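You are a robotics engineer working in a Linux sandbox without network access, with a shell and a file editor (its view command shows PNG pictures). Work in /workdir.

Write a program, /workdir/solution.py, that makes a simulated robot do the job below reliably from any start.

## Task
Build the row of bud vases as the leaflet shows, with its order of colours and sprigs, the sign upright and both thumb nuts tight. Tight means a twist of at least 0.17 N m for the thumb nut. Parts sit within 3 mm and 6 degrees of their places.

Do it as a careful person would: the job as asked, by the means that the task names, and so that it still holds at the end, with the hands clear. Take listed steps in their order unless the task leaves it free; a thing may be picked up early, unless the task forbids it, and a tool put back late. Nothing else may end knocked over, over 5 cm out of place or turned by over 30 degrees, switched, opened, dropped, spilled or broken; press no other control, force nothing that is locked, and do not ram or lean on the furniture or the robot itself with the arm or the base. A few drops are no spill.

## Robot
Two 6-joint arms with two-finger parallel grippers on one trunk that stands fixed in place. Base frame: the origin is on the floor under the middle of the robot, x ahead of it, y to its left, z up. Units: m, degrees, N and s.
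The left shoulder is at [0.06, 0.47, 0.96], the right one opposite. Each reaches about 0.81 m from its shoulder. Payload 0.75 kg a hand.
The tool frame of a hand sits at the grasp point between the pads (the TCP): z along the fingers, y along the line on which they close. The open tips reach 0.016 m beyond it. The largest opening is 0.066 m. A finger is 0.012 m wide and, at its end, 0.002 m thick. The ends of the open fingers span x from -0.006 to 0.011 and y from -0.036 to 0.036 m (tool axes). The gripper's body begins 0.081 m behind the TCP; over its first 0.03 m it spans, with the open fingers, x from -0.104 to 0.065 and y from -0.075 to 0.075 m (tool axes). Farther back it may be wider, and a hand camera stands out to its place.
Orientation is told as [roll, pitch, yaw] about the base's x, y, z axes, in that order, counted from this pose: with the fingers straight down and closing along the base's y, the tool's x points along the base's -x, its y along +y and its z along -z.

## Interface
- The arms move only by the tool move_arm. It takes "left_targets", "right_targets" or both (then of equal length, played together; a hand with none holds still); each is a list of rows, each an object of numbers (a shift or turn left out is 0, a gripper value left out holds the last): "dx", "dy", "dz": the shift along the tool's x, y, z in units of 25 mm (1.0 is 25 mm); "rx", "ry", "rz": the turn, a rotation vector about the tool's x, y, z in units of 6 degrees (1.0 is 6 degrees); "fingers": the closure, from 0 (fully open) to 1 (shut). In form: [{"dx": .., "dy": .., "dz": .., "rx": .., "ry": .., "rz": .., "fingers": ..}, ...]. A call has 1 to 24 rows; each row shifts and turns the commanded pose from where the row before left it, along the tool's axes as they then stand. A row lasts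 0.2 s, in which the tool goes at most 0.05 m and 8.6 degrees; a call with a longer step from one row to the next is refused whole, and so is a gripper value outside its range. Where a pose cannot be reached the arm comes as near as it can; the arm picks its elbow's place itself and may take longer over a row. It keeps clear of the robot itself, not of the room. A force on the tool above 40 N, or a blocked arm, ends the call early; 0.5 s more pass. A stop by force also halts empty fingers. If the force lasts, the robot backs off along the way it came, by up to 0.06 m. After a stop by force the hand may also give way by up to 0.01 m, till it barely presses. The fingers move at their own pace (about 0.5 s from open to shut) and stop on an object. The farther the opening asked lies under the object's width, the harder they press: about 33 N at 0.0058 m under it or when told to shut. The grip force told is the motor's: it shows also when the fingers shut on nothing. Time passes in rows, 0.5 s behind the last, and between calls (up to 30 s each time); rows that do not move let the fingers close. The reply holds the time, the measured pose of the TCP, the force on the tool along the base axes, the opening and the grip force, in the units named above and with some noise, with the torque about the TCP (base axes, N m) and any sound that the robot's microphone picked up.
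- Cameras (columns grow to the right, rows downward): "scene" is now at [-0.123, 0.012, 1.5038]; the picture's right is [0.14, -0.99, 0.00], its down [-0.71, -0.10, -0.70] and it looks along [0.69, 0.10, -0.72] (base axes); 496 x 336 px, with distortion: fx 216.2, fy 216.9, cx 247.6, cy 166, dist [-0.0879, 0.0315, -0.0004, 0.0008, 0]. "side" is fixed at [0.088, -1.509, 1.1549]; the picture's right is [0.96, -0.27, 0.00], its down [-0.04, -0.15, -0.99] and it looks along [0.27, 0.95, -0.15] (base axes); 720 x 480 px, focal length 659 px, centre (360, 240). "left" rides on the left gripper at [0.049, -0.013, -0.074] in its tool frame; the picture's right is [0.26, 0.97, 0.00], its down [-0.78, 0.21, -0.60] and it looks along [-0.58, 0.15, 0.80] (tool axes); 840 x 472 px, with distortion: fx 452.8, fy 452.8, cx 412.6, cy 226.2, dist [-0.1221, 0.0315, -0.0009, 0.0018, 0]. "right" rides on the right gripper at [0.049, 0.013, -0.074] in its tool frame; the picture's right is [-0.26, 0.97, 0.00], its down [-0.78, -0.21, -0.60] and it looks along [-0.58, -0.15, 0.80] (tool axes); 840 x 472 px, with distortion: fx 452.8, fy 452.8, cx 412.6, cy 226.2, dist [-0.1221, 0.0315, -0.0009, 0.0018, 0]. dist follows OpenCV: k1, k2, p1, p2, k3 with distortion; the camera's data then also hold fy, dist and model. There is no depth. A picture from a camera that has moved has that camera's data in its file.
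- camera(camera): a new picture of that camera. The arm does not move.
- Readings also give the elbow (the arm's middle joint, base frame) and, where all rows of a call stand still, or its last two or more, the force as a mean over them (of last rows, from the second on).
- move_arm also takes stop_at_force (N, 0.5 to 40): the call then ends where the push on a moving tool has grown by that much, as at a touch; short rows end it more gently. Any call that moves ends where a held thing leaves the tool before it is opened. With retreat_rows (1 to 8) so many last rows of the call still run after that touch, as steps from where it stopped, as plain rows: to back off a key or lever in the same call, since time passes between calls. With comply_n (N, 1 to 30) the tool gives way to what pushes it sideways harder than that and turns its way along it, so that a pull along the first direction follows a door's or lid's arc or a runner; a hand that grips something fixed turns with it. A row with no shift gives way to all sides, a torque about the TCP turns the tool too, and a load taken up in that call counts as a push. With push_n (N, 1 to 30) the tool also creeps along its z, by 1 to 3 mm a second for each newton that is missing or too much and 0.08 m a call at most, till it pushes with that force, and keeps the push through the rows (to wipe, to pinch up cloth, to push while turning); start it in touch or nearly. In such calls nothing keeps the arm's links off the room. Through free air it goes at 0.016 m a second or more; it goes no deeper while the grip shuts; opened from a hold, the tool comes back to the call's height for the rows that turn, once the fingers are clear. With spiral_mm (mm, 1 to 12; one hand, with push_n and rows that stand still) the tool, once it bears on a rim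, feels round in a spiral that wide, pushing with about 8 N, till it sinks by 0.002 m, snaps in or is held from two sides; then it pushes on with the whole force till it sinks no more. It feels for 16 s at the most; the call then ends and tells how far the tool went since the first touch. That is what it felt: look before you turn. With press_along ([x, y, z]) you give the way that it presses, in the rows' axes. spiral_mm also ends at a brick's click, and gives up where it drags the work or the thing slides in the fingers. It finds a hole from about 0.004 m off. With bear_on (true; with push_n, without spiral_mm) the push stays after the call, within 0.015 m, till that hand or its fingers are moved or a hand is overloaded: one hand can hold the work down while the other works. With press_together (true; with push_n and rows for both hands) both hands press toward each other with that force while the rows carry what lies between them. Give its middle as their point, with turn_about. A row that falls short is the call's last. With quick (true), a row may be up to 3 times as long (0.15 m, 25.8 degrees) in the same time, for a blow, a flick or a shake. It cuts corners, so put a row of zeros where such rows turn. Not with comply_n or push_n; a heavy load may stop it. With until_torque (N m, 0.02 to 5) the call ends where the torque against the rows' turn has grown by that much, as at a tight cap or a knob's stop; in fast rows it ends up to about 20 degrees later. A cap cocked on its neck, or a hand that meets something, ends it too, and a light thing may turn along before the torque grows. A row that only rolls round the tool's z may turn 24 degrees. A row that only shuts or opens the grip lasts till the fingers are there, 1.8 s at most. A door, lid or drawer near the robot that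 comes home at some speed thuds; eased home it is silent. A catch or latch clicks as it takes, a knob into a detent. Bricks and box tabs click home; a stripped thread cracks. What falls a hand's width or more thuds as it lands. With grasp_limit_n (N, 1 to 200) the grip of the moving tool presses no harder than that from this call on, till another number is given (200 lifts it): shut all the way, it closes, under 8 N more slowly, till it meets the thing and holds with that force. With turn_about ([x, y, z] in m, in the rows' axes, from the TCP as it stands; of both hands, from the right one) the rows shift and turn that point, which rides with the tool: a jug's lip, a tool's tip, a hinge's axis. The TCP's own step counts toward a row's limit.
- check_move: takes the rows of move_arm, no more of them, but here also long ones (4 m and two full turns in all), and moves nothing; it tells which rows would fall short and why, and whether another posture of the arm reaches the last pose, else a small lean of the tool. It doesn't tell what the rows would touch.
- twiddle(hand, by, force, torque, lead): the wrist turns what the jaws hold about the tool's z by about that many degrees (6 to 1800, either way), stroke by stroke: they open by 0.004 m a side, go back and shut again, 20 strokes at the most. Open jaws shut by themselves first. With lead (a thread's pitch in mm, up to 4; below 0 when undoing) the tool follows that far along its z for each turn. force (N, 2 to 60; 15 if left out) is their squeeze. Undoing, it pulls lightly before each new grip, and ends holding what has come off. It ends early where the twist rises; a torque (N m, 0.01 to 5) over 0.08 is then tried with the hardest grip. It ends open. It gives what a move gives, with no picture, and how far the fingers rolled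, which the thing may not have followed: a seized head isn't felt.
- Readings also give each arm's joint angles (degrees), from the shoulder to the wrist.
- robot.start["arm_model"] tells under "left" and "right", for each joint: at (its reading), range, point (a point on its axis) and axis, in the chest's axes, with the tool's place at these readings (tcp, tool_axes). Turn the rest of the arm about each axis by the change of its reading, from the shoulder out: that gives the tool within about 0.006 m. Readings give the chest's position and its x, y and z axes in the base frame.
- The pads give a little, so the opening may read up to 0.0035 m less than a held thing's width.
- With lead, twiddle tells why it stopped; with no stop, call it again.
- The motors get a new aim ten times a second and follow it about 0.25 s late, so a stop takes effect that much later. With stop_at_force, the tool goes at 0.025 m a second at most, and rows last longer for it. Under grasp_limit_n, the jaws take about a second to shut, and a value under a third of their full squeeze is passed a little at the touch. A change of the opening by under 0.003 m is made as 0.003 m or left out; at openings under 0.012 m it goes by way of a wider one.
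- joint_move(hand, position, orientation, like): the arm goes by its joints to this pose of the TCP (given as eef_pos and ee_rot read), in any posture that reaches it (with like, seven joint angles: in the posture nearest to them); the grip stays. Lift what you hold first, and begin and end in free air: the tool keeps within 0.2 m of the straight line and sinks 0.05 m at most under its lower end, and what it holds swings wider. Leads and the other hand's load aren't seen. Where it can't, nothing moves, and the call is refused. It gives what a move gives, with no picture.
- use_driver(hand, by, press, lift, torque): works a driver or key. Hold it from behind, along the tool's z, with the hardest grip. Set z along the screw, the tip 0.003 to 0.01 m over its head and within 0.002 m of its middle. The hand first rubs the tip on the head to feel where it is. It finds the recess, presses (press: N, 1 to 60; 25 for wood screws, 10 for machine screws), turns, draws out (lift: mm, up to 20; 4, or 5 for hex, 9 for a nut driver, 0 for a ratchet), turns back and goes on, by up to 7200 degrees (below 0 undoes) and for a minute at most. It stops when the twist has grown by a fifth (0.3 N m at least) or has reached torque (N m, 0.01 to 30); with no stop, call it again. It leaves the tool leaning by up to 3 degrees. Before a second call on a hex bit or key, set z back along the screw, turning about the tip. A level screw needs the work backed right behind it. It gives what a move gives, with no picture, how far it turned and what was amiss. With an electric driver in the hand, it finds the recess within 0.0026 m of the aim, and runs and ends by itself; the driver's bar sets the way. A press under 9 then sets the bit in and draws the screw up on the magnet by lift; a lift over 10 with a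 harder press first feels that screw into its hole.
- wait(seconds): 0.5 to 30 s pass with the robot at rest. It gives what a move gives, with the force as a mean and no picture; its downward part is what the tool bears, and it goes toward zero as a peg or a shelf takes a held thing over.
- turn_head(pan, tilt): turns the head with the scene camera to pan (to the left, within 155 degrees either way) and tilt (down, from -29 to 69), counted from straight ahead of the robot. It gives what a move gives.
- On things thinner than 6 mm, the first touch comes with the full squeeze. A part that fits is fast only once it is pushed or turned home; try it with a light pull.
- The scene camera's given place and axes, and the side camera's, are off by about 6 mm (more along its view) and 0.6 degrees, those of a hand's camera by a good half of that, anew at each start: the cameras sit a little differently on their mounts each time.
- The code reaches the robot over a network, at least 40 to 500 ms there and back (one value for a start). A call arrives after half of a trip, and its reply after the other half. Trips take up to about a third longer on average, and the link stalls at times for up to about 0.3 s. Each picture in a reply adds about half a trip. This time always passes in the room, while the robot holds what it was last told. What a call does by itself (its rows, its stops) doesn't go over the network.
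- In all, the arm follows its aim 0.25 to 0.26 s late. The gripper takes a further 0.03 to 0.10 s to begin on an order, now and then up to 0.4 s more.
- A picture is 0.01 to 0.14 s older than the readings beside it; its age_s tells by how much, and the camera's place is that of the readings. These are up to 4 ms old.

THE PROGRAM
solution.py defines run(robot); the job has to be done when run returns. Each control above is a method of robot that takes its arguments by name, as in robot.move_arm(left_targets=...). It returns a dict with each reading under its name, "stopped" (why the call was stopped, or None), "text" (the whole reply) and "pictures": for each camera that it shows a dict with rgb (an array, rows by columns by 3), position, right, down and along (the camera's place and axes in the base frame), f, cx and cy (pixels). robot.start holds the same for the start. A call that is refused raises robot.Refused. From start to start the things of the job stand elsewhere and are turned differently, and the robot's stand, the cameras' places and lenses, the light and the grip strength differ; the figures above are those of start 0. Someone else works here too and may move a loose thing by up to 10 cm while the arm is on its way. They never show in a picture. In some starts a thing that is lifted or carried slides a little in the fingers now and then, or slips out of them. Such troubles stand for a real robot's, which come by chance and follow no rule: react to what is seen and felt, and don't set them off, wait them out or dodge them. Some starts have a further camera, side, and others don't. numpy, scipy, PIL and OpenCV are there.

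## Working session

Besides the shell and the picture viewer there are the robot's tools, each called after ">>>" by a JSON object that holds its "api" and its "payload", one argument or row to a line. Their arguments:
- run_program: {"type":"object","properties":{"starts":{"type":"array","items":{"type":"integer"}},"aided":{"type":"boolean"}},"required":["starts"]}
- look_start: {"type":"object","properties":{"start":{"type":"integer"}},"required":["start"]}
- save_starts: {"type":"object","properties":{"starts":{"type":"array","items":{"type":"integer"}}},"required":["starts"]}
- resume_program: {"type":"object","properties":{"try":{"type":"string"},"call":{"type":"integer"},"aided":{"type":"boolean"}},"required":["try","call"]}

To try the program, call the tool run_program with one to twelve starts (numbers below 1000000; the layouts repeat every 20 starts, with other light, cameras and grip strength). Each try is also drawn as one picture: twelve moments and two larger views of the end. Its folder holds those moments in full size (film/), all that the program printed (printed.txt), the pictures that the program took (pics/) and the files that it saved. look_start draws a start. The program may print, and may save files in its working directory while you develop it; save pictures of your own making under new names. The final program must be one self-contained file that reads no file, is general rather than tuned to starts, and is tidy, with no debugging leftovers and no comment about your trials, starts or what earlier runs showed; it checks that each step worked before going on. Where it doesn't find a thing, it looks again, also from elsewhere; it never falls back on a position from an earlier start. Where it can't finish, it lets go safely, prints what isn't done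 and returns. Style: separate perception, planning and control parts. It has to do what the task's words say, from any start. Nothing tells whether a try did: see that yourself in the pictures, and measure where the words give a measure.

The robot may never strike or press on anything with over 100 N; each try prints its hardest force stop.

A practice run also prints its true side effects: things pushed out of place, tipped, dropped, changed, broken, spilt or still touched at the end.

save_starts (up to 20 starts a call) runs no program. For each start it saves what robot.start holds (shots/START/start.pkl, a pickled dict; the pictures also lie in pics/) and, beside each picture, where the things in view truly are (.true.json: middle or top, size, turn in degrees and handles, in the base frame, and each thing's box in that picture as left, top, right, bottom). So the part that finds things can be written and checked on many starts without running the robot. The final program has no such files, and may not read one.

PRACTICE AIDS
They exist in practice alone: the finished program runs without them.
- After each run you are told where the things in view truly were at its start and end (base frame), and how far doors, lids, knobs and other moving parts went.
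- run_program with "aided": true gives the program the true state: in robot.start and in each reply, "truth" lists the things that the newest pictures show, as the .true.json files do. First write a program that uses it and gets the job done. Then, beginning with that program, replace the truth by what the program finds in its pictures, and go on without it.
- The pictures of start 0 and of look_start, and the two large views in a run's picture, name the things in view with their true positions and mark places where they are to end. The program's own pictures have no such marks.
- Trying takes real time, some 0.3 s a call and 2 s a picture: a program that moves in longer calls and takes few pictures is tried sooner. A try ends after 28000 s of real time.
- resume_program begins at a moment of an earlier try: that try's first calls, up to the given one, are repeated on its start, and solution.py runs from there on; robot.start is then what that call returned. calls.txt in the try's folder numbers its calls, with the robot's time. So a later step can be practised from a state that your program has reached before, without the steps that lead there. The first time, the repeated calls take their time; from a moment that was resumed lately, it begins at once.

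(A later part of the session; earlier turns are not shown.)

```bash
cd /workdir; cat src/g_view.py src/h_eyes.py
```

```text
# =====================================================================================
# Perception: fitting the world model to a picture, and searching a picture for a part
# =====================================================================================

@dataclass
class EdgeSamples:
    points: np.ndarray
    pixels: np.ndarray
    normals: np.ndarray
    owners: np.ndarray
    edges: np.ndarray


@dataclass
class Evidence:
    """How much of a body's outline is in sight, and how well the picture agrees with it."""
    samples: int = 0
    edges: float = 0.0
    colour: float = 0.0

    @property
    def confirms(self):
        return self.samples >= 12 and self.edges > 0.4 and self.colour > 0.3

    @property
    def refutes(self):
        return self.samples >= 40 and self.edges < 0.25 and self.colour < 0.3


class View:
    """A picture together with the camera's place in the world model, while that stands still."""

    def __init__(self, world, camera, picture):
        self.world, self.camera, self.picture = world, camera, picture
        self.evidence = {}

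    def pixels(self, points):
        return self.picture.project(carry(inverse(self.camera.pose), points))

    def hidden(self, points, bodies, margin):
        eye, hidden = self.camera.position, np.zeros(len(points), bool)
        for body in bodies:
            into = inverse(body.pose)
            hidden |= body.shape.hides(carry(into, eye), carry(into, points), margin)
        return hidden

    def mask(self, bodies, margin=1.2 * MM, cell=4):
        """Takes what these bodies cover out of the picture's free area."""
        picture = self.picture
        rows, columns = np.arange(0, picture.height, cell), np.arange(0, picture.width, cell)
        far = carry(self.camera.pose, picture.rays(lattice(rows, columns)[:, ::-1] + cell / 2))
        covered = self.hidden(far, bodies, margin).reshape(len(rows), len(columns))
        picture.free[covered.repeat(cell, 0).repeat(cell, 1)[:picture.height, :picture.width]] = 0

    def balance_colours(self):
        tray = self.world.tray
        points = carry(tray.pose, lattice(around(0.16, 0.01), around(0.42, 0.01), (0,)))
        points = points[self.picture.shows(self.pixels(points))]
        points = points[~self.hidden(points, self.world.things()[1:], 6 * MM)]
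        if len(points) >= 20:
            self.picture.pine_tone = np.median(
                self.picture.tones[self.picture.cells(self.pixels(points))], axis=0)

    def fit_all(self):
        """Fits the well-known bodies together, which fixes the camera, then each of the others."""
        world, before = self.world, self.world.state()
        things = world.things()
        camera_doubt = length(world.doubt(self.camera, world.tray, self.camera.at(0, 0, 200)[:3, 3])[:3])
        vague = [body for body in things[1:] if world.own_doubt(body) > max(2 * MM, camera_doubt)]
        self.fit([body for body in things if not any(map(body.rides_on, vague))])
        if camera_doubt > 3 * MM and self.agreement() < 0.6:
            world.restore(before)
            self.evidence = {body: Evidence() for body in things}
            return
        self.balance_colours()
        for body in vague:
            self.fit([other for other in things
                      if other is body or (other.rides_on(body) and other not in vague)])
        for body, evidence in self.evidence.items():
            evidence.colour = self._colour_of(body)

    def agreement(self):
        """The share of all edges in sight that the picture bears out; low where there are few."""
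        seen = [self.evidence.get(body, Evidence()) for body in self.world.things()]
        return sum(e.samples * e.edges for e in seen) / max(sum(e.samples for e in seen), 200)

    def fit(self, bodies, sweep=True):
        """Corrects the world model by the edges of those of the bodies that the picture bears out."""
        prior = self.world.state()
        starts = self._starts(bodies) if sweep else [np.zeros(len(prior[1]))]
        tries = [self._refine(bodies, prior, start, (7, 7, 3, 1)[len(starts) == 1:]) for start in starts]
        change, covariance, evidence = max(tries, key=lambda outcome: sum(
            found.samples * (found.edges - 0.2) for found in outcome[2].values()))
        borne_out = [body for body in bodies
                     if evidence[body].samples >= 12 and evidence[body].edges > 0.35]
        if any(evidence[body].samples for body in bodies if body not in borne_out):
            change, covariance, _ = self._refine(borne_out, prior, change, (1,))
        self.world.restore((prior[0], covariance), change)
        for body in bodies:
            evidence[body].colour = self._colour_of(body)
        self.evidence.update(evidence)

    def refit(self, body, doubts, about=None):
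        """Lets a body shift by each of the doubts in turn, where that fits its edges clearly better."""
        before, kept = self.world.state(), (self.world.state(), dict(self.evidence))
        for doubt in doubts:
            self.world.restore(before)
            self.world.unsettle(body, doubt, about)
            self.fit([other for other in self.world.things() if other.rides_on(body)])
            if self.evidence[body].confirms and self.evidence[body].edges > kept[1][body].edges + 0.04:
                kept = self.world.state(), dict(self.evidence)
        self.world.restore(kept[0])
        self.evidence = kept[1]
        return self.evidence[body].confirms

    def search(self, body, parent, attitudes, places, doubt, candidates=4):
        """Looks for a body at every attitude and place, given in the axes of its carrier."""
        before, best = self.world.state(), None
        frame = np.eye(4) if parent is None else parent.pose
        for found in self._likely_poses(body, frame, attitudes, places, candidates):
            about = pose(carry(found, body.shape.middle), frame[:3, :3])
            self.world.put(body, parent, inverse(frame) @ found, doubt, about)
            self.fit([other for other in self.world.things() if other.rides_on(body)], sweep=False)
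            evidence = self.evidence[body]
            merit = evidence.edges + 0.5 * evidence.colour
            if evidence.confirms and evidence.samples >= 25 and (best is None or merit > best[0]):
                best = merit, self.world.state(), dict(self.evidence)
            self.world.restore(before)
        if best is None:
            self.evidence[body] = Evidence()
            return False
        self.world.restore(best[1])
        self.evidence = best[2]
        return True

    def _colour_of(self, body):
        others = [other for other in self.world.things() if not other.rides_on(body)]
        values = []
        for colour, points in body.shape.patches:
            points = carry(body.pose, points)
            points = points[self.picture.shows(self.pixels(points))]
            if len(points):
                points = points[~self.hidden(points, others, -MM)]
                values.extend(self.picture.likeness(self.pixels(points), colour))
        return float(np.mean(values)) if len(values) >= 2 else 0.5

    def _edge_pixels(self, points, tangents):
        """Pixels and normals of edge points, and the pixels that a metre of edge takes up."""
        pixels = self.pixels(points)
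        steps = (self.pixels(points + tangents * 1e-4) - pixels) * 1e4
        return pixels, unit(steps[..., ::-1] * (1, -1)), np.linalg.norm(steps, axis=-1)

    def _sample(self, bodies, gap):
        """Points on the bodies' visible edges, about gap pixels apart."""
        eye, rows = self.camera.position, [np.zeros((0, 9))]
        for owner, body in enumerate(bodies):
            frame = body.pose
            points, tangents, edges, spacing = body.shape.outline(carry(inverse(frame), eye))
            points = carry(frame, points)
            pixels, normals, scale = self._edge_pixels(points, tangents @ frame[:3, :3].T)
            marks = np.floor(np.cumsum(np.minimum(scale * spacing / gap, 1)))
            keep = (np.diff(marks, prepend=-1) > 0) & self.picture.shows(pixels)
            rows.append(np.c_[points, pixels, normals, edges * 0 + owner, edges + 100 * owner][keep])
        rows = np.vstack(rows)
        if len(rows):
            rows = rows[~self.hidden(rows[:, :3], {*self.world.things(), *bodies}, -0.6 * MM)]
        return EdgeSamples(rows[:, :3], rows[:, 3:5], rows[:, 5:7], *rows[:, 7:].T.astype(int))

    def _rates(self, bodies, samples):
        """Pixels that each sample moves across its edge: for each state number, and for a metre."""
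        slopes = np.stack([((self.pixels(samples.points + axis * 1e-5) - samples.pixels)
                            * samples.normals).sum(1) * 1e5 for axis in (X, Y, Z)], axis=1)
        by_twist = np.c_[slopes, np.cross(samples.points, slopes)]
        rates, camera = np.zeros((len(slopes), len(self.world.covariance))), self.camera.twists()
        for owner in np.unique(samples.owners):
            own = samples.owners == owner
            rates[own] = by_twist[own] @ (bodies[owner].twists() - camera)
        return rates, np.linalg.norm(slopes, axis=1)

    def _starts(self, bodies, count=5):
        """Promising changes of state, from a sweep along the three most doubtful ways."""
        covariance, samples = self.world.covariance, self._sample(bodies, 10)
        unchanged = np.zeros(len(covariance))
        if len(samples.points) < 5:
            return [unchanged]
        rates = self._rates(bodies, samples)[0]
        values, vectors = np.linalg.eigh(rates @ covariance @ rates.T)
        values, vectors = np.maximum(values[-3:], 1e-12), vectors[:, -3:]
        sizes = np.sqrt(values / len(rates))
        if sizes[-1] < 3:
            return [unchanged]
        ways = covariance @ rates.T @ vectors / np.sqrt(values)
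        twists = np.array([(body.twists() - self.camera.twists()) @ ways for body in bodies])
        twists = twists[samples.owners].transpose(2, 0, 1)
        shifts = twists[..., :3] + np.cross(twists[..., 3:], samples.points)
        steps = np.maximum(3 / sizes, 0.2)
        grid = lattice(*(around(3, step) for step in steps))
        scores = []
        for part in np.array_split(grid, len(grid) // 500 + 1):
            pixels = self.pixels(samples.points + np.tensordot(part, shifts, 1))
            nearness = self.picture.nearness(pixels, samples.normals, 3 if sizes[-1] < 15 else 5)
            scores.extend(np.where(self.picture.shows(pixels), nearness, 0.2).mean(1))
        scores, starts = np.array(scores) - 0.004 * (grid ** 2).sum(1), []
        while len(starts) < count and scores.max() > 0:
            best = grid[scores.argmax()]
            starts.append(ways @ best)
            scores[np.linalg.norm((grid - best) / steps, axis=1) < 2.1] = 0
        return starts or [unchanged]

    def _refine(self, bodies, prior, change, widths):
        """An iterated Kalman update; each round matches edges within fewer pixels."""
        covariance = prior[1]
        for width in widths:
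            self.world.restore(prior, change)
            samples = self._sample(bodies, 4)
            if len(samples.points) < 8:
                return 0 * change, covariance, {body: Evidence() for body in bodies}
            rates, scale = self._rates(bodies, samples)
            used = np.flatnonzero(np.abs(rates).max(0) * np.sqrt(np.abs(np.diag(covariance))) > 1e-6)
            rates, own = rates[:, used], covariance[np.ix_(used, used)]
            blur = np.hypot(0.7, 0.3 * MM * scale)
            slack = np.minimum(width, 1.5 * np.sqrt(np.abs((rates @ own * rates).sum(1))))
            reach = int(2.5 * np.hypot(blur, slack).max()) + 1
            offsets, clearness = self.picture.edges_across(samples.pixels, samples.normals, reach)
            offsets += (rates @ change[used])[:, None]
            shared = 1 + 0.18 * np.bincount(samples.edges)[samples.edges]  # one edge, one error
            for share in (1, 0.8, 0.6, 0.45):
                sigma = np.hypot(blur, share * slack)
                misses = (offsets - (rates @ change[used])[:, None]) / sigma[:, None]
                matches = clearness * np.exp(-0.5 * misses ** 2)
                matches /= matches.sum(1, keepdims=True) + 0.1
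                weighted = rates.T / (sigma ** 2 * shared)
                information = weighted * matches.sum(1) @ rates
                gain = np.linalg.solve(np.eye(len(used)) + own @ information, covariance[used]).T
                change = gain @ (weighted @ (matches * offsets).sum(1))
        covariance = covariance - gain @ information @ covariance[used]
        counts = np.bincount(samples.owners, minlength=len(bodies))
        totals = np.bincount(samples.owners, matches.sum(1), len(bodies))
        evidence = {body: Evidence(int(count), float(total / max(count, 1)))
                    for body, count, total in zip(bodies, counts, totals)}
        return change, (covariance + covariance.T) / 2, evidence

    def _likely_poses(self, body, frame, attitudes, places, count):
        """Poses ranked first by colour, then by edges, that do not cut into another body."""
        picture, places = self.picture, places @ frame[:3, :3].T
        attitudes = [frame @ attitude for attitude in attitudes]
        colour = np.zeros((len(attitudes), len(places)))
        for k, attitude in enumerate(attitudes):
            values = []
            for name, points in body.shape.patches:
                pixels = self.pixels(places[:, None] + carry(attitude, points))
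                values.append(np.where(picture.shows(pixels), picture.likeness(pixels, name), 0.25))
            colour[k] = np.hstack(values).mean(1)
        scores, tiles = np.zeros_like(colour), np.rint(places / 0.05) @ (1, 100, 0)
        for k, attitude in enumerate(attitudes):
            alike = colour[k] > max(0.3, 0.6 * colour.max())
            alike[alike] = self._vacant(body, attitude, places[alike])
            for tile in np.unique(tiles[alike]):
                chosen = alike & (tiles == tile)
                eye = carry(inverse(attitude), self.camera.position - places[chosen].mean(0))
                points, tangents = body.shape.outline(eye)[:2]
                stride = len(points) // 80 + 1
                pixels, normals, _ = self._edge_pixels(
                    places[chosen, None] + carry(attitude, points[::stride]),
                    tangents[::stride] @ attitude[:3, :3].T)
                nearness = np.where(picture.shows(pixels), picture.nearness(pixels, normals, 3), 0.3)
                scores[k, chosen] = nearness.mean(1) + 0.5 * colour[k, chosen]
        poses = []
        while len(poses) < count and scores.max() > 0:
            k, place = np.unravel_index(scores.argmax(), scores.shape)
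            poses.append(shifted(attitudes[k], places[place]))
            scores[max(k - 1, 0):k + 2, np.linalg.norm(places - places[place], axis=1) < 8 * MM] = 0
        return poses

    def _vacant(self, body, attitude, places):
        probes = carry(attitude, np.vstack([points for _, points in body.shape.patches]))
        points = (places[:, None] + probes).reshape(-1, 3)
        inside = np.zeros(len(points), bool)
        for other in self.world.things():
            if not other.rides_on(body):
                inside |= other.shape.gaps(carry(inverse(other.pose), points)) < -MM
        return inside.reshape(-1, len(probes)).mean(1) < 0.2


# =====================================================================================
# Perception: looking at the scene
# =====================================================================================

class Eyes:
    def __init__(self, link, world):
        self.link, self.world = link, world

    def look(self, hand, at_fingers=False):
        view = View(self.world, hand.camera, self.link.picture(hand.side))
        if at_fingers:
            view.fit(list(hand.fingers.values()))
        view.mask(hand.fingers.values())
        view.fit_all()
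        return view

    def find_tray(self):
        world = self.world
        view = View(world, world.scene_camera, self.link.picture("scene"))
        attitudes = [level_pose(0, 0, 0, yaw) for yaw in around(12 * DEG, 3 * DEG)]
        places = lattice(np.arange(0.35, 0.75, 0.012), around(0.2, 0.012), np.arange(0.69, 0.82, 0.03))
        if view.search(world.tray, None, attitudes, places, spread(100, (0, 0, 5))):
            view.balance_colours()
            for part in (world.base, world.rail):
                self.find_standing(view, part)
        return view

    def expect_in_racks(self):
        world, racks = self.world, self.world.racks
        for post, y in zip(world.posts, (40, -40)):
            world.put(post, racks["post rack"], pose(Y * y * MM), spread((0.7, 0.7, 0.1), (1, 1, 2)))
        world.put(world.sign, racks["sign rack"], np.eye(4), spread((0.7, 1, 0.1), (0.2, 3, 1)))
        rack = racks["sprig rack"]
        for sprig, (x, y) in zip(world.sprigs, lattice((35, -35), (60, 0, -60))):
            world.put(sprig, rack, level_pose(x * MM, y * MM, 0),
                      spread((0.8, 0.8, 0.1), (2.5, 2.5, 0)), rack.at(x, y, 25))

    def find_standing(self, view, part):
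        if part.kind in ("base", "rail"):
            height = REST_HEIGHT * MM * (part.kind == "rail")
            attitudes = [level_pose(0, 0, height, yaw) for yaw in around(30 * DEG, 3 * DEG)]
            places = lattice(around(0.2, 0.008), around(0.2, 0.008), (0,))
            return view.search(part, self.world.tray, attitudes, places, spread((15, 15, 0.1), (0, 0, 4)))
        places = lattice(around(0.2, 0.003), around(0.45, 0.003), (0,))
        return view.search(part, self.world.tray, [np.eye(4)], places, spread((6, 6, 0.1), 0))
```

```bash
cd /workdir; cat src/i_plan.py src/j_control.py
```

```text
# =====================================================================================
# Planning: viewpoints, grips and routes
# =====================================================================================

PAD = np.array([0.003, 0, 0.010])  # where the fingers bear, in the tool's axes
ANY_TURN = tuple(range(0, 360, 15))
QUARTER_TURNS = (0, 90, 180, 270)


@dataclass
class Handling:
    """How a kind of part is gripped, in millimetres, newtons and degrees, in its own axes."""
    width: float
    opening: float
    force: float
    spots: tuple
    headings: tuple
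    tilts: tuple    # the best one first
    turns: tuple    # those about its upright axis that leave it as good as before


HANDLING = {
    "post": Handling(18, 36, 30, ((0, 0, 66),), QUARTER_TURNS, (15, 0, 30, 45, 60), QUARTER_TURNS),
    "vase": Handling(17.6, 34, 20, ((0, 0, 82),), ANY_TURN, (25, 15, 35, 45, 55, 65), ANY_TURN),
    "sign": Handling(5, 11, 20, ((0, 0, 27),), (90, 270), (0, 10, 20, 30), (0,)),
    "rail": Handling(38, 54, 35, ((0, 0, 6), (0, 54, 6), (0, -54, 6)), (90, 270),
                     (20, 10, 30, 35, 40, 45), (0, 180)),
    "nut": Handling(24, 42, 20, ((0, 0, 9),), ANY_TURN, (0,), ANY_TURN),
    "sprig": Handling(4, 20, 8, ((0, 0, 105), (0, 0, 115)), ANY_TURN, (65, 55, 75, 85), ANY_TURN),
}


@dataclass
class Grip:
    hand: Hand
    tool: np.ndarray   # in the part's axes
    turn: np.ndarray   # of the part against the axes of its goal


@dataclass
class Seat:
    """Where a part belongs: it enters depth above its home, and is pressed there with force."""
    carrier: Body
    local: np.ndarray
    depth: float
    force: float

    @property
    def pose(self):
        return self.carrier.pose @ self.local


def hand_axes(heading, tilt):
    """Fingers down, then swung forward by tilt, with forward lying along heading."""
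    return rotation(Z * heading) @ rotation(-Y * tilt) @ FINGERS_DOWN


def backed(tool, distance):
    return tool @ pose(-Z * distance)


def gripper_points(opening):
    """Points over the gripper's outside, in the tool's axes."""
    points = []
    for sign in (1, -1):
        sections = finger_sections(sign) * MM + Y * sign * opening / 2
        sections = np.concatenate([sections, (sections + np.roll(sections, 1, axis=1)) / 2], axis=1)
        points += [*np.linspace(sections[0], sections[1], 9), *np.linspace(*sections[2:], 3)]
    for low, high in (((-35, -75, -111), (35, 75, -81)), ((35, -28, -100), (66, 28, -62)),
                      ((-104, -25, -170), (-35, 25, -95)), ((-35, -35, -230), (35, 35, -111))):
        block = lattice(*(np.linspace(a, b, (b - a) // 22 + 2) for a, b in zip(low, high)))
        points.append(block[((block == low) | (block == high)).any(1)] * MM)
    return np.vstack(points)


class Planner:
    LEAST_ELBOW = 34 * DEG

    def __init__(self, world):
        self.world = world

    def strain(self, hand, tool):
        """Zero for an easy posture, growing toward the arm's limits, infinite beyond them."""
        _, _, elbow, forearm, pitch, roll = np.abs(hand.angles_for(tool))
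        if (elbow < self.LEAST_ELBOW or not 14 * DEG < pitch < 118 * DEG
                or forearm > 115 * DEG or roll > 150 * DEG):
            return np.inf
        return (max(0, 3 - elbow / (20 * DEG)) ** 2 + max(0, 2.3 - pitch / (15 * DEG)) ** 2
                + 0.15 * forearm ** 2 + 0.15 * roll ** 2)

    def clearance(self, tools, points, ignore=(), enough=0.04):
        """The least gap between points that ride on the tool and everything around."""
        points = np.vstack([carry(tool, points) for tool in tools])
        for body in [self.world.surroundings, *self.world.things()]:
            if body not in ignore:
                local = carry(inverse(body.pose), points)
                corners = body.shape.corners
                near = ((local > corners.min(0) - enough) & (local < corners.max(0) + enough)).all(1)
                if near.any():
                    enough = min(enough, body.shape.gaps(local[near]).min())
                if enough < 0:
                    break
        return enough

    def viewpoint(self, hand, target, distance, swing=0.0, tilt=0.0):
        """The tool pose that shows target clear of the fingers; swing counts from the arm's line."""
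        outward = target - hand.shoulder
        axes = hand_axes(np.arctan2(outward[1], outward[0]) + swing, tilt)
        sight = unit((-0.45, 0.12 * SIDES[hand.side], 0.9))
        return pose(target - axes @ (hand.camera.local[:3, 3] + distance * sight), axes)

    def grip(self, part, goal, hands, rise, handling=None):
        """The best way for one hand to take a part to its goal, coming down from rise above it."""
        handling, best, least = handling or HANDLING[part.kind], None, np.inf
        points, start = gripper_points(handling.opening * MM), part.pose
        pad = PAD * (part.kind != "nut", 1, 1)

        def cheapest(hand, tools, ignore):
            strains = [max(self.strain(hand, shifted(tool, Z * up)) for up in (0, rise))
                       + 0.3 * self.strain(hand, backed(tool, 0.05)) for tool in tools]
            choice, cost = None, np.inf
            for k in np.argsort(strains):
                if strains[k] >= min(cost, least):
                    break
                way = [backed(tools[k], back) for back in (0, 0.02, 0.05)]
                gap = self.clearance(way, points, ignore, 0.012)
                gap = self.clearance([shifted(tools[k], Z * rise * up) for up in (0.5, 1)],
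                                     points, [part], gap)
                total = strains[k] + 3 * (1 - gap / 0.012) ** 2 if gap > 1.5 * MM else np.inf
                if total < cost:
                    choice, cost = k, total
            return choice, cost

        turns = [pose(axes=rotation(Z * turn * DEG)) for turn in handling.turns]
        free = handling.headings == handling.turns
        groups = [handling.headings] if free else [[heading] for heading in handling.headings]
        for hand, spot, tilt, headings in itertools.product(hands, handling.spots, handling.tilts, groups):
            tools = [pose(np.array(spot) * MM, hand_axes(heading * DEG, tilt * DEG)) @ pose(-pad)
                     for heading in headings]
            taken, taking = cheapest(hand, [start @ tool for tool in tools], ())
            if taken is None:
                continue
            turned, placing = cheapest(hand, [goal @ turn @ tools[taken] for turn in turns], [part])
            cost = (taking + placing + ((tilt - handling.tilts[0]) / 30) ** 2
                    + length(np.subtract(spot, handling.spots[0])) / 30)
            if cost < least:
                best, least = Grip(hand, tools[taken], turns[turned]), cost
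        return best

    def straight(self, hand, start, goal, step):
        """Joint angles along a straight line, at most step apart."""
        gap = difference(goal, start)
        count = int(max(length(gap[:3]), length(gap[3:]) * 0.3) / step) + 1
        path = [hand.angles_for(blend(start, goal, (k + 1) / count)) for k in range(count)]
        for angles in path:
            angles[2] = max(angles[2], self.LEAST_ELBOW - 8 * DEG)
        return path

    def route(self, hand, goal, margin):
        """Joint angles up, across and down to a tool pose, as low as the things between allow."""
        start, held, points = hand.pose, self.world.held_by(hand), gripper_points(hand.opening)
        if held:
            points = np.vstack([points, carry(held.local, held.shape.surface())])
        needed = 0.8 * self.clearance([start, goal], points, [held], margin)
        lowest, best = max(start[2, 3], goal[2, 3]), None
        for height in [0, *(lowest + np.arange(0, 0.22, 0.02))]:
            first, last = (shifted(end, Z * max(0, height - end[2, 3])) for end in (start, goal))
            up = self.straight(hand, start, first, 0.02)
            down = self.straight(hand, last, last, 1) + self.straight(hand, last, goal, 0.02)
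            count = int(np.abs((down[0] - up[-1]) * (0.7, 0.7, 0.5, 0.3, 0.3, 0.3)).max() / 0.02) + 2
            path = [*up, *np.linspace(up[-1], down[0], count)[1:-1], *down]
            gap = self.clearance([hand.tool_at(angles) for angles in path], points, [held], margin)
            if best is None or gap > best[0] + MM:
                best = gap, path
            if gap >= needed > 0:
                return path
        return best[1]


# =====================================================================================
# Control: the link to the robot, and moves of its soft arms
# =====================================================================================

class Setback(Exception):
    """A step did not work out; the text says what was seen or felt."""


class Link:
    """Passes calls to the robot and keeps the world model's hands in step with the replies."""

    def __init__(self, robot, world):
        self.robot, self.world, self.readings = robot, world, {}
        self._take(robot.start)
        self.mounts = {}
        for side in SIDES:
            picture = Picture(self.robot.camera(camera=side)["pictures"][side])
            self.mounts[side] = inverse(self.told_pose(side)) @ picture.told_pose

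    def call(self, name, **arguments):
        try:
            return self._take(getattr(self.robot, name)(**arguments))
        except self.robot.Refused as refusal:
            raise Setback(f"{name} was refused: {refusal}") from refusal

    def picture(self, camera):
        picture = Picture(self.robot.camera(camera=camera)["pictures"][camera])
        if camera in SIDES:
            hand = self.world.hands[camera]
            hand.read(picture.told_pose @ inverse(self.mounts[camera]), hand.opening)
        else:
            self.world.head.local = picture.told_pose
        return picture

    def told_pose(self, side):
        turn = Rotation.from_euler("xyz", self.readings[f"{side}_ee_rot"], degrees=True)
        return pose(self.readings[f"{side}_eef_pos"], turn.as_matrix() @ FINGERS_DOWN)

    def _take(self, reply):
        self.readings.update({key: value for key, value in reply.items() if key != "pictures"})
        for side, hand in self.world.hands.items():
            hand.read(self.told_pose(side), self.readings[f"{side}_grip_width"])
        return reply


class Arm:
    """Aims each joint past its goal by what sag and friction will take off again."""

    STIFFNESS = np.array([43, 265, 227, 78, 60, 10.4])           # N m for a radian
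    SAG = np.array([0, 0.13, 0.14, 0.3, 0.5, 0]) * DEG           # for a N m of load
    PLAY = np.array([0.27, 0.2, 0.4, 0.12, 0.1, 0.3]) * DEG
    LOADED_PLAY = np.array([0, 0.06, 0, 0, 0, 0]) * DEG          # for a N m of load
    ROW_UNITS = np.repeat([0.025, 6 * DEG], 3)
    ROW_KEYS = ("dx", "dy", "dz", "rx", "ry", "rz")
    ROWS_A_CALL = 24

    def __init__(self, link, planner, hand):
        self.link, self.planner, self.hand, self.side = link, planner, hand, hand.side
        self.aim = link.told_pose(self.side)
        self.aim_known = False
        self.senses = np.zeros(6, int)   # the way that each joint was last driven
        self.trim = np.zeros((2, 6))     # learnt extra lead, for either way of each joint

    @property
    def angles(self):
        return self.hand.chain.angles

    def travel(self, goal, margin=0.02, opening=None):
        if not self.aim_known:
            self.take_aim()
        self.follow(self.planner.route(self.hand, goal, margin), opening)
        if length(goal[:3, 3] - self.hand.position) > 0.025:
            raise Setback(f"the {self.side} hand did not get where it was sent")

    def slide(self, goal, step=0.01, **options):
        self.follow(self.planner.straight(self.hand, self.hand.pose, goal, step), **options)

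    def settle(self, goal, tolerance, point=PAD, tries=6):
        """Nudges the hand till a point given in its axes is within tolerance of its place."""
        for _ in range(tries):
            miss = carry(goal, point) - carry(self.hand.pose, point)
            if length(miss * (1, 1, 0.6)) < tolerance:
                return
            self.slide(goal)

    def follow(self, path, opening=None, push=None):
        """Drives through true joint angles; push, a force on the work, marks a move in touch."""
        aims, last = [], self.angles
        for angles in path:
            moved = np.abs(angles - last) > 0.04 * DEG
            self.senses = np.where(moved, angles > last, self.senses).astype(int)
            last = np.where(moved, angles, last)
            aims.append(self._aim_for(angles, np.zeros(3) if push is None else push))
        self._send(aims + aims[-1:], opening)
        if push is None:
            miss = np.clip(path[-1] - self.angles, -DEG, DEG)
            self.trim += 0.15 * miss
            self.trim[self.senses, np.arange(6)] += np.array([4, 4, 4, 1, 1, 3]) / 10 * miss

    def relax(self):
        """Aims so that the hand stays where it is and presses on nothing."""
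        self.senses = 1 - self.senses
        other = self._aim_for(self.angles, np.zeros(3))
        self.senses = 1 - self.senses
        self._send([blend(other, self._aim_for(self.angles, np.zeros(3)), 0.5)])

    def set_fingers(self, opening, force=None):
        options = {} if force is None else {"grasp_limit_n": force}
        self._send([self.aim] * (2 if force is None else 5), opening, **options)

    def take_aim(self):
        """Rows count on from the robot's own aim, which only a move to a named pose tells."""
        self.aim = self._aim_for(self.angles, np.zeros(3))
        turn = Rotation.from_matrix(self.aim[:3, :3] @ FINGERS_DOWN).as_euler("xyz", degrees=True)
        self.link.call("joint_move", hand=self.side, position=self.aim[:3, 3].tolist(),
                       orientation=turn.tolist(), like=self.link.readings[f"{self.side}_joint angles"])
        self.aim_known = True

    def guess_aim(self):
        self.aim, self.aim_known = self._aim_for(self.angles, np.zeros(3)), False

    def _aim_for(self, angles, push):
        chain = Chain(angles)
        loads = chain.loads()
        play = (self.PLAY + self.LOADED_PLAY * np.abs(loads)) * (2 * self.senses - 1)
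        lead = play + self.trim[self.senses, np.arange(6)] - self.SAG * loads
        lead += push @ chain.jacobian(carry(chain.tool, PAD))[:3] / self.STIFFNESS
        return shifted(Chain(angles - self.hand.misreading(loads) + lead).tool, self.hand.shoulder)

    def _send(self, aims, opening=None, **options):
        rows = []
        for aim in aims:
            start, gap = self.aim, difference(aim, self.aim)
            count = int(max(length(gap[:3]) / 0.048, length(gap[3:]) / (8.3 * DEG))) + 1
            for k in range(count):
                between = blend(start, aim, (k + 1) / count)
                step = difference(inverse(self.aim) @ between, np.eye(4)) / self.ROW_UNITS
                rows.append(dict(zip(self.ROW_KEYS, step.round(7).tolist())))
                self.aim = between
        if opening is not None:
            rows[0]["fingers"] = float(np.clip(1 - opening / FULL_OPENING, 0, 1))
        for first in range(0, len(rows), self.ROWS_A_CALL):
            targets = {f"{self.side}_targets": rows[first:first + self.ROWS_A_CALL]}
            stopped = self.link.call("move_arm", **targets, **options)["stopped"]
            if stopped:
                self.guess_aim()
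                raise Setback(f"the {self.side} arm was stopped: {stopped}")
```

```bash
cd /workdir; cat src/k_job.py dev/H.py dev/R.py dev/S.py dev/lg.sh solution.py; ls runs/008_start3 | head -50; ls shots/0 start0/pics
```

```text
# =====================================================================================
# The job
# =====================================================================================

class Job:
    def __init__(self, robot):
        self.world = World()
        self.link = Link(robot, self.world)
        self.eyes = Eyes(self.link, self.world)
        self.planner = Planner(self.world)
        self.arms = {hand: Arm(self.link, self.planner, hand) for hand in self.world.hands.values()}

    def park(self, hand):
        rest = pose(hand.shoulder + (0.26, 0.04 * SIDES[hand.side], 0.06), FINGERS_DOWN)
        if length(rest[:3, 3] - hand.position) > 0.05:
            self.arms[hand].travel(rest, 0.04)

    def use(self, hand):
        for other in self.arms:
            if other is not hand:
                self.park(other)
        return self.arms[hand]

    def survey(self):
        world = self.world
        for hand in self.arms:
            self.park(hand)
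        self.link.call("turn_head", pan=0, tilt=48)
        self.eyes.find_tray()
        self.eyes.expect_in_racks()
        for hand in self.arms:
            arm, sign = self.use(hand), SIDES[hand.side]
            for x, y, distance, swing, tilt, opening in (
                    (-10, 310, 0.38, 0, 0, 66), (-50, 310, 0.32, 35, 15, 66), (-30, 130, 0.30, -25, 0, 66),
                    (-68, -20, 0.26, 10, 30, 45), (-68, 120, 0.22, 45, 10, 45)):
                target = world.tray.at(x, sign * y, 25)[:3, 3]
                arm.travel(self.planner.viewpoint(hand, target, distance, sign * swing * DEG, tilt * DEG),
                           0.04, opening * MM)
                view = self.eyes.look(hand, at_fingers=True)
                for part in world.vases + world.nuts:
                    if not part.located and (part in world.vases) == (sign > 0):
                        self.eyes.find_standing(view, part)

    def pick(self, part, grip, rise):
        world, handling, hand = self.world, HANDLING[part.kind], grip.hand
        arm = self.use(hand)
        arm.travel(backed(part.pose @ grip.tool, 0.05), opening=max(handling.opening, 40) * MM)
        self.eyes.look(hand)
        arm.slide(backed(part.pose @ grip.tool, 0.02), opening=max(handling.opening, 20) * MM)
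        arm.slide(part.pose @ grip.tool)
        self.eyes.look(hand)
        arm.settle(part.pose @ grip.tool, 0.9 * MM)
        arm.set_fingers(0, handling.force)
        local = inverse(hand.pose) @ part.pose
        world.put(part, hand, local, spread((0.7, 0.7, 0.7), (0.7, 1, 1.5)), hand.pose @ pose(PAD))
        self.check_hold(hand)
        arm.slide(shifted(hand.pose, part.pose[:3, 2] * rise), 0.006)
        self.check_hold(hand)

    def check_hold(self, hand):
        part, pad = self.world.held_by(hand), hand.pose @ pose(PAD)
        self.world.unsettle(part, spread(0.2, 0.2), pad)
        view = self.eyes.look(hand)
        view.refit(part, (spread((2, 0.3, 2), (1, 3, 1)), spread((6, 0.5, 6), (2, 10, 2))), pad)
        log("   hold", hand.opening, d6(difference(part.local, inverse(self.grip.tool))))

    def insert(self, part, grip, seat):
        arm, hand = self.arms[grip.hand], grip.hand

        def above(height, aside=0):
            return shifted(seat.pose @ grip.turn, Z * height + aside) @ inverse(part.local)

        def height():
            log("   at", d6(difference(part.pose, seat.pose @ grip.turn)), self.link.readings[hand.side + "_force"])
            return part.position[2] - seat.pose[2, 3]

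        arm.travel(above(seat.depth + 0.016))
        for attempt in range(12):
            aside = rotation(Z * attempt * 2.4) @ X * 0.5 * MM * np.sqrt(max(attempt - 1, 0))
            if attempt % 2 == 0:
                self.check_hold(hand)
            arm.settle(above(seat.depth + 2.5 * MM, aside), 0.8 * MM, part.local[:3, 3])
            arm.slide(above(seat.depth - 3 * MM, aside), 2 * MM, push=np.zeros(3))
            if height() > seat.depth - 2 * MM:
                self.wiggle(arm, above(seat.depth - MM, aside), 1.5 * MM, 2)
            self.world.unsettle(self.world.base, spread((0.5, 0.5, 0), (0, 0, 0.2)))
            if height() < seat.depth - 2 * MM:
                break
            arm.slide(above(seat.depth + 4 * MM))
        else:
            raise Setback(f"the {part.name} did not enter its place")
        for attempt in range(12):
            left = height()
            if left < MM:
                break
            arm.slide(above(max(left - 6 * MM, -MM)), 2 * MM, push=np.zeros(3))
            if height() > max(left - 2 * MM, MM):
                self.wiggle(arm, above(left - 2 * MM), MM, min(3 + attempt, seat.force))
        arm.slide(above(height()), push=-Z * seat.force)
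        height()

    def wiggle(self, arm, tool, radius, force):
        angles = np.linspace(0, 4 * np.pi, 13)[1:]
        offsets = np.c_[np.cos(angles), np.sin(angles), 0 * angles] * np.sin(angles / 4)[:, None] * radius
        arm.follow([arm.hand.angles_for(shifted(tool, offset)) for offset in offsets], push=-Z * force)

    def release(self, part, seat):
        hand = part.parent
        arm = self.arms[hand]
        arm.relax()
        arm.set_fingers(HANDLING[part.kind].opening * MM)
        self.world.put(part, seat.carrier, seat.local @ self.grip.turn, spread((0.7, 0.7, 0.5), (0.5, 0.5, 1)))
        arm.slide(backed(hand.pose, 0.05))
        view = self.eyes.look(hand)
        view.refit(part, (spread(2, 2), spread(6, 5)))
        log("   released", d6(difference(part.pose, seat.pose @ self.grip.turn)), view.evidence[part])

    def move(self, part, seat, rise=0.03):
        self.grip = grip = self.planner.grip(part, seat.pose, list(self.arms), max(rise, seat.depth + 0.016))
        log(part.name, grip.hand.side, "tilt", round(180 - tilt_of(grip.tool) / DEG), mm(grip.tool[:3, 3]))
        self.pick(part, grip, rise)
        self.insert(part, grip, seat)
        self.release(part, seat)
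"""dev harness: logging robot, overlays, checkpoints"""
import S
from S import *
import traceback,gzip
class D: calls=0;looks=0;log=None;job=None;truth=None;clock=0;pics=0
def log(*a): print(*a,file=D.log,flush=True)
def mm(v): return '('+' '.join(f'{x*1e3:.1f}' for x in v)+')'
def d6(e): return mm(e[:3])+'('+' '.join(f'{x/DEG:.1f}' for x in e[3:])+')'
S.log=log;S.mm=mm;S.d6=d6
class Spy:
    def __init__(s,r): s.r=r;s.start=r.start;s.Refused=r.Refused
    def __reduce__(s): return (int,())
    def __getattr__(s,n):
        def f(**k):
            try: o=getattr(s.r,n)(**k)
            except s.r.Refused as e: D.calls+=1;log('REFUSED',n,e);raise
            D.calls+=1;D.clock=o.get('clock',D.clock)
            if o.get('truth'): D.truth=o['truth']
            if n=='camera': D.data=o['pictures'][k['camera']]
            extra={a:b for a,b in o.items() if not a.startswith(('left','right','chest','head')) and a not in('text','pictures','truth','clock','taken','stopped')}
            if o.get('stopped') or extra or n=='twiddle': log(f'#{D.calls}',n,o.get('stopped'),extra)
            print(D.calls,n,o['text'].replace('\n',' | '),file=D.text,flush=True)
            return o
        return f
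def save_view(v,before):
    D.looks+=1;im=overlay(v,2 if v.camera.name=='scene' else 1);cv2.imwrite(f'v{D.looks:03d}.jpg',im)
    ev=' '.join(f"{b.name.replace(' vase','').replace(' ','')[:5]}:{e.samples},{e.edges*100:.0f},{e.colour*100:.0f}" for b,e in v.evidence.items() if (e.samples>=12 and not e.confirms and b.kind!='rack'))
    log(f'  v{D.looks} #{D.calls} {v.camera.name[0]}',ev)
def hook():
    look=Eyes.look;ft=Eyes.find_tray;pic=Link.picture
    def picture(s,c):
        p=pic(s,c);d=dict(D.data);d['rgb']=cv2.imencode('.jpg',d['rgb'],[cv2.IMWRITE_JPEG_QUALITY,98,cv2.IMWRITE_JPEG_SAMPLING_FACTOR,cv2.IMWRITE_JPEG_SAMPLING_FACTOR_444])[1]
        with gzip.open(f'w{D.looks+1:03d}.gz','wb',1) as f: pickle.dump((s.world,c,d),f)
        return p
    def l(s,*a,**k): v=look(s,*a,**k);save_view(v,None);return v
    def t(s,*a,**k): v=ft(s,*a,**k);save_view(v,None);return v
    fo=Arm.follow
    def follow(s,path,*a,**k):
        q0=s.angles;tr=s.trim.copy();a0=s.aim
        try: return fo(s,path,*a,**k)
        finally:
            cmd=lambda a:Chain.solve(shifted(a,-s.hand.shoulder))+s.hand.misreading(s.hand.loads)
            pickle.dump(dict(side=s.side,call=D.calls,q0=q0,path=np.array(path),q=s.angles,c0=cmd(a0),c=cmd(s.aim),senses=s.senses,trim=tr,push=k.get('push'),loads=s.hand.loads),D.moves);D.moves.flush()
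    Arm.follow=follow;D.moves=open('moves.pkl','wb')
    Eyes.look=l;Eyes.find_tray=t;Link.picture=picture
def checkpoint(name):
    pickle.dump((D.job,D.calls,D.looks),open(f'ck_{name}.pkl','wb'));log(f'== {name} call {D.calls} t {D.clock}')
def main(robot,script,resume=None):
    D.log=open('log.txt','w');D.text=open('text.txt','w');hook();spy=Spy(robot)
    try:
        if resume:
            s=os.getcwd().split('start')[-1].split('_')[0]
            D.job,D.calls,D.looks=pickle.load(open(glob.glob(f'/workdir/runs/{resume[0]}_start{s}/ck_{resume[1]}.pkl')[0],'rb'));D.job.link.robot=spy
        else: D.job=Job(spy)
        script(D.job)
    except Exception: log(traceback.format_exc());print('EXC')
    log('end call',D.calls,'t',D.clock)
from H import *
from plot import grid
D.log=sys.stdout
def rl(run,s,k):
    w,c,d=pickle.load(gzip.open(f'/workdir/runs/{run}_start{s}/w{k:03d}.gz'));d['rgb']=cv2.imdecode(d['rgb'],1)
    v=View(w,w.scene_camera if c=='scene' else w.hands[c].camera,Picture(d));return w,v,w.hands.get(c)
def ck(run,s,name): return pickle.load(open(f'/workdir/runs/{run}_start{s}/ck_{name}.pkl','rb'))[0]
"""loads the src parts into this namespace, with drawing helpers"""
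import glob,pickle,sys,os,time,json
for f in sorted(glob.glob('/workdir/src/*.py')): exec(compile(open(f).read(),f,'exec'))
np.set_printoptions(suppress=True,linewidth=220,precision=2)
def overlay(view,sc=1,flip=True,bodies=None):
    im=((view.picture.rgb[...,::-1]/255.)**.75*255).astype(np.uint8)
    e=cv2.morphologyEx(view.picture.free,cv2.MORPH_GRADIENT,np.ones((2,2)));im[e>0]=(160,100,0)
    im=cv2.resize(im,None,fx=sc,fy=sc,interpolation=cv2.INTER_CUBIC if sc>1 else cv2.INTER_AREA)
    B=bodies or view.world.things();s=view._sample(B,5/sc)
    for u,o in zip(s.pixels,s.owners):
        ev=view.evidence.get(B[o],Evidence())
        cv2.circle(im,tuple(np.rint(((u+.5)*sc-.5)*8).astype(int)),7,(0,255,0) if ev.confirms else (0,0,255),-1,cv2.LINE_AA,3)
    return np.ascontiguousarray(im[::-1,::-1]) if flip and view.camera.name!='scene' else im
def evtext(view): return ' '.join(f"{b.name.replace(' vase','').replace(' ','')[:6]}:{e.samples},{e.edges*100:.0f},{e.colour*100:.0f}" for b,e in view.evidence.items() if e.samples)
#!/bin/bash
# lg.sh run start
grep -v '^  v[0-9]* #[0-9]* . $' /workdir/runs/$1_start$2/log.txt
import sys; sys.path.insert(0,'/workdir/dev')
from H import *
def seat(c,x,y,z,d,f): return Seat(c,pose(np.array([x,y,z])*MM),d*MM,f)
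def script(j):
    w=j.world
    j.move(w.posts[1],seat(w.base,ROW_X,-177,6,18,10))
    j.move(w.posts[0],seat(w.tray,-205,-20,-6,4,1))
    j.move(w.posts[0],seat(w.base,ROW_X,177,6,18,10));checkpoint('posts')
    for v,y in zip(w.vases,SEAT_YS): j.move(v,seat(w.base,ROW_X,y,15,9,4))
    checkpoint('vases')
    j.move(w.sign,seat(w.base,SLOT_X,0,16,8,5),.02);checkpoint('sign')
def run(robot): main(robot,lambda j:(j.survey(),checkpoint('survey'),script(j)))
calls.txt
ck_posts.pkl
ck_survey.pkl
ck_vases.pkl
film
film.png
log.txt
moves.pkl
pics
printed.txt
solution.py
text.txt
v001.jpg
v002.jpg
v003.jpg
v004.jpg
v005.jpg
v006.jpg
v007.jpg
v008.jpg
v009.jpg
v010.jpg
v011.jpg
v012.jpg
v013.jpg
v014.jpg
v015.jpg
v016.jpg
v017.jpg
v018.jpg
v019.jpg
v020.jpg
v021.jpg
v022.jpg
v023.jpg
v024.jpg
v025.jpg
v026.jpg
v027.jpg
v028.jpg
v029.jpg
v030.jpg
v031.jpg
v032.jpg
v033.jpg
v034.jpg
v035.jpg
v036.jpg
v037.jpg
v038.jpg
shots/0:
pics
start.pkl

start0/pics:
000_left.json
000_left.png
000_right.json
000_right.png
000_scene.json
000_scene.png
000_side.json
000_side.png
```

View /workdir/runs/008_start3/film.png

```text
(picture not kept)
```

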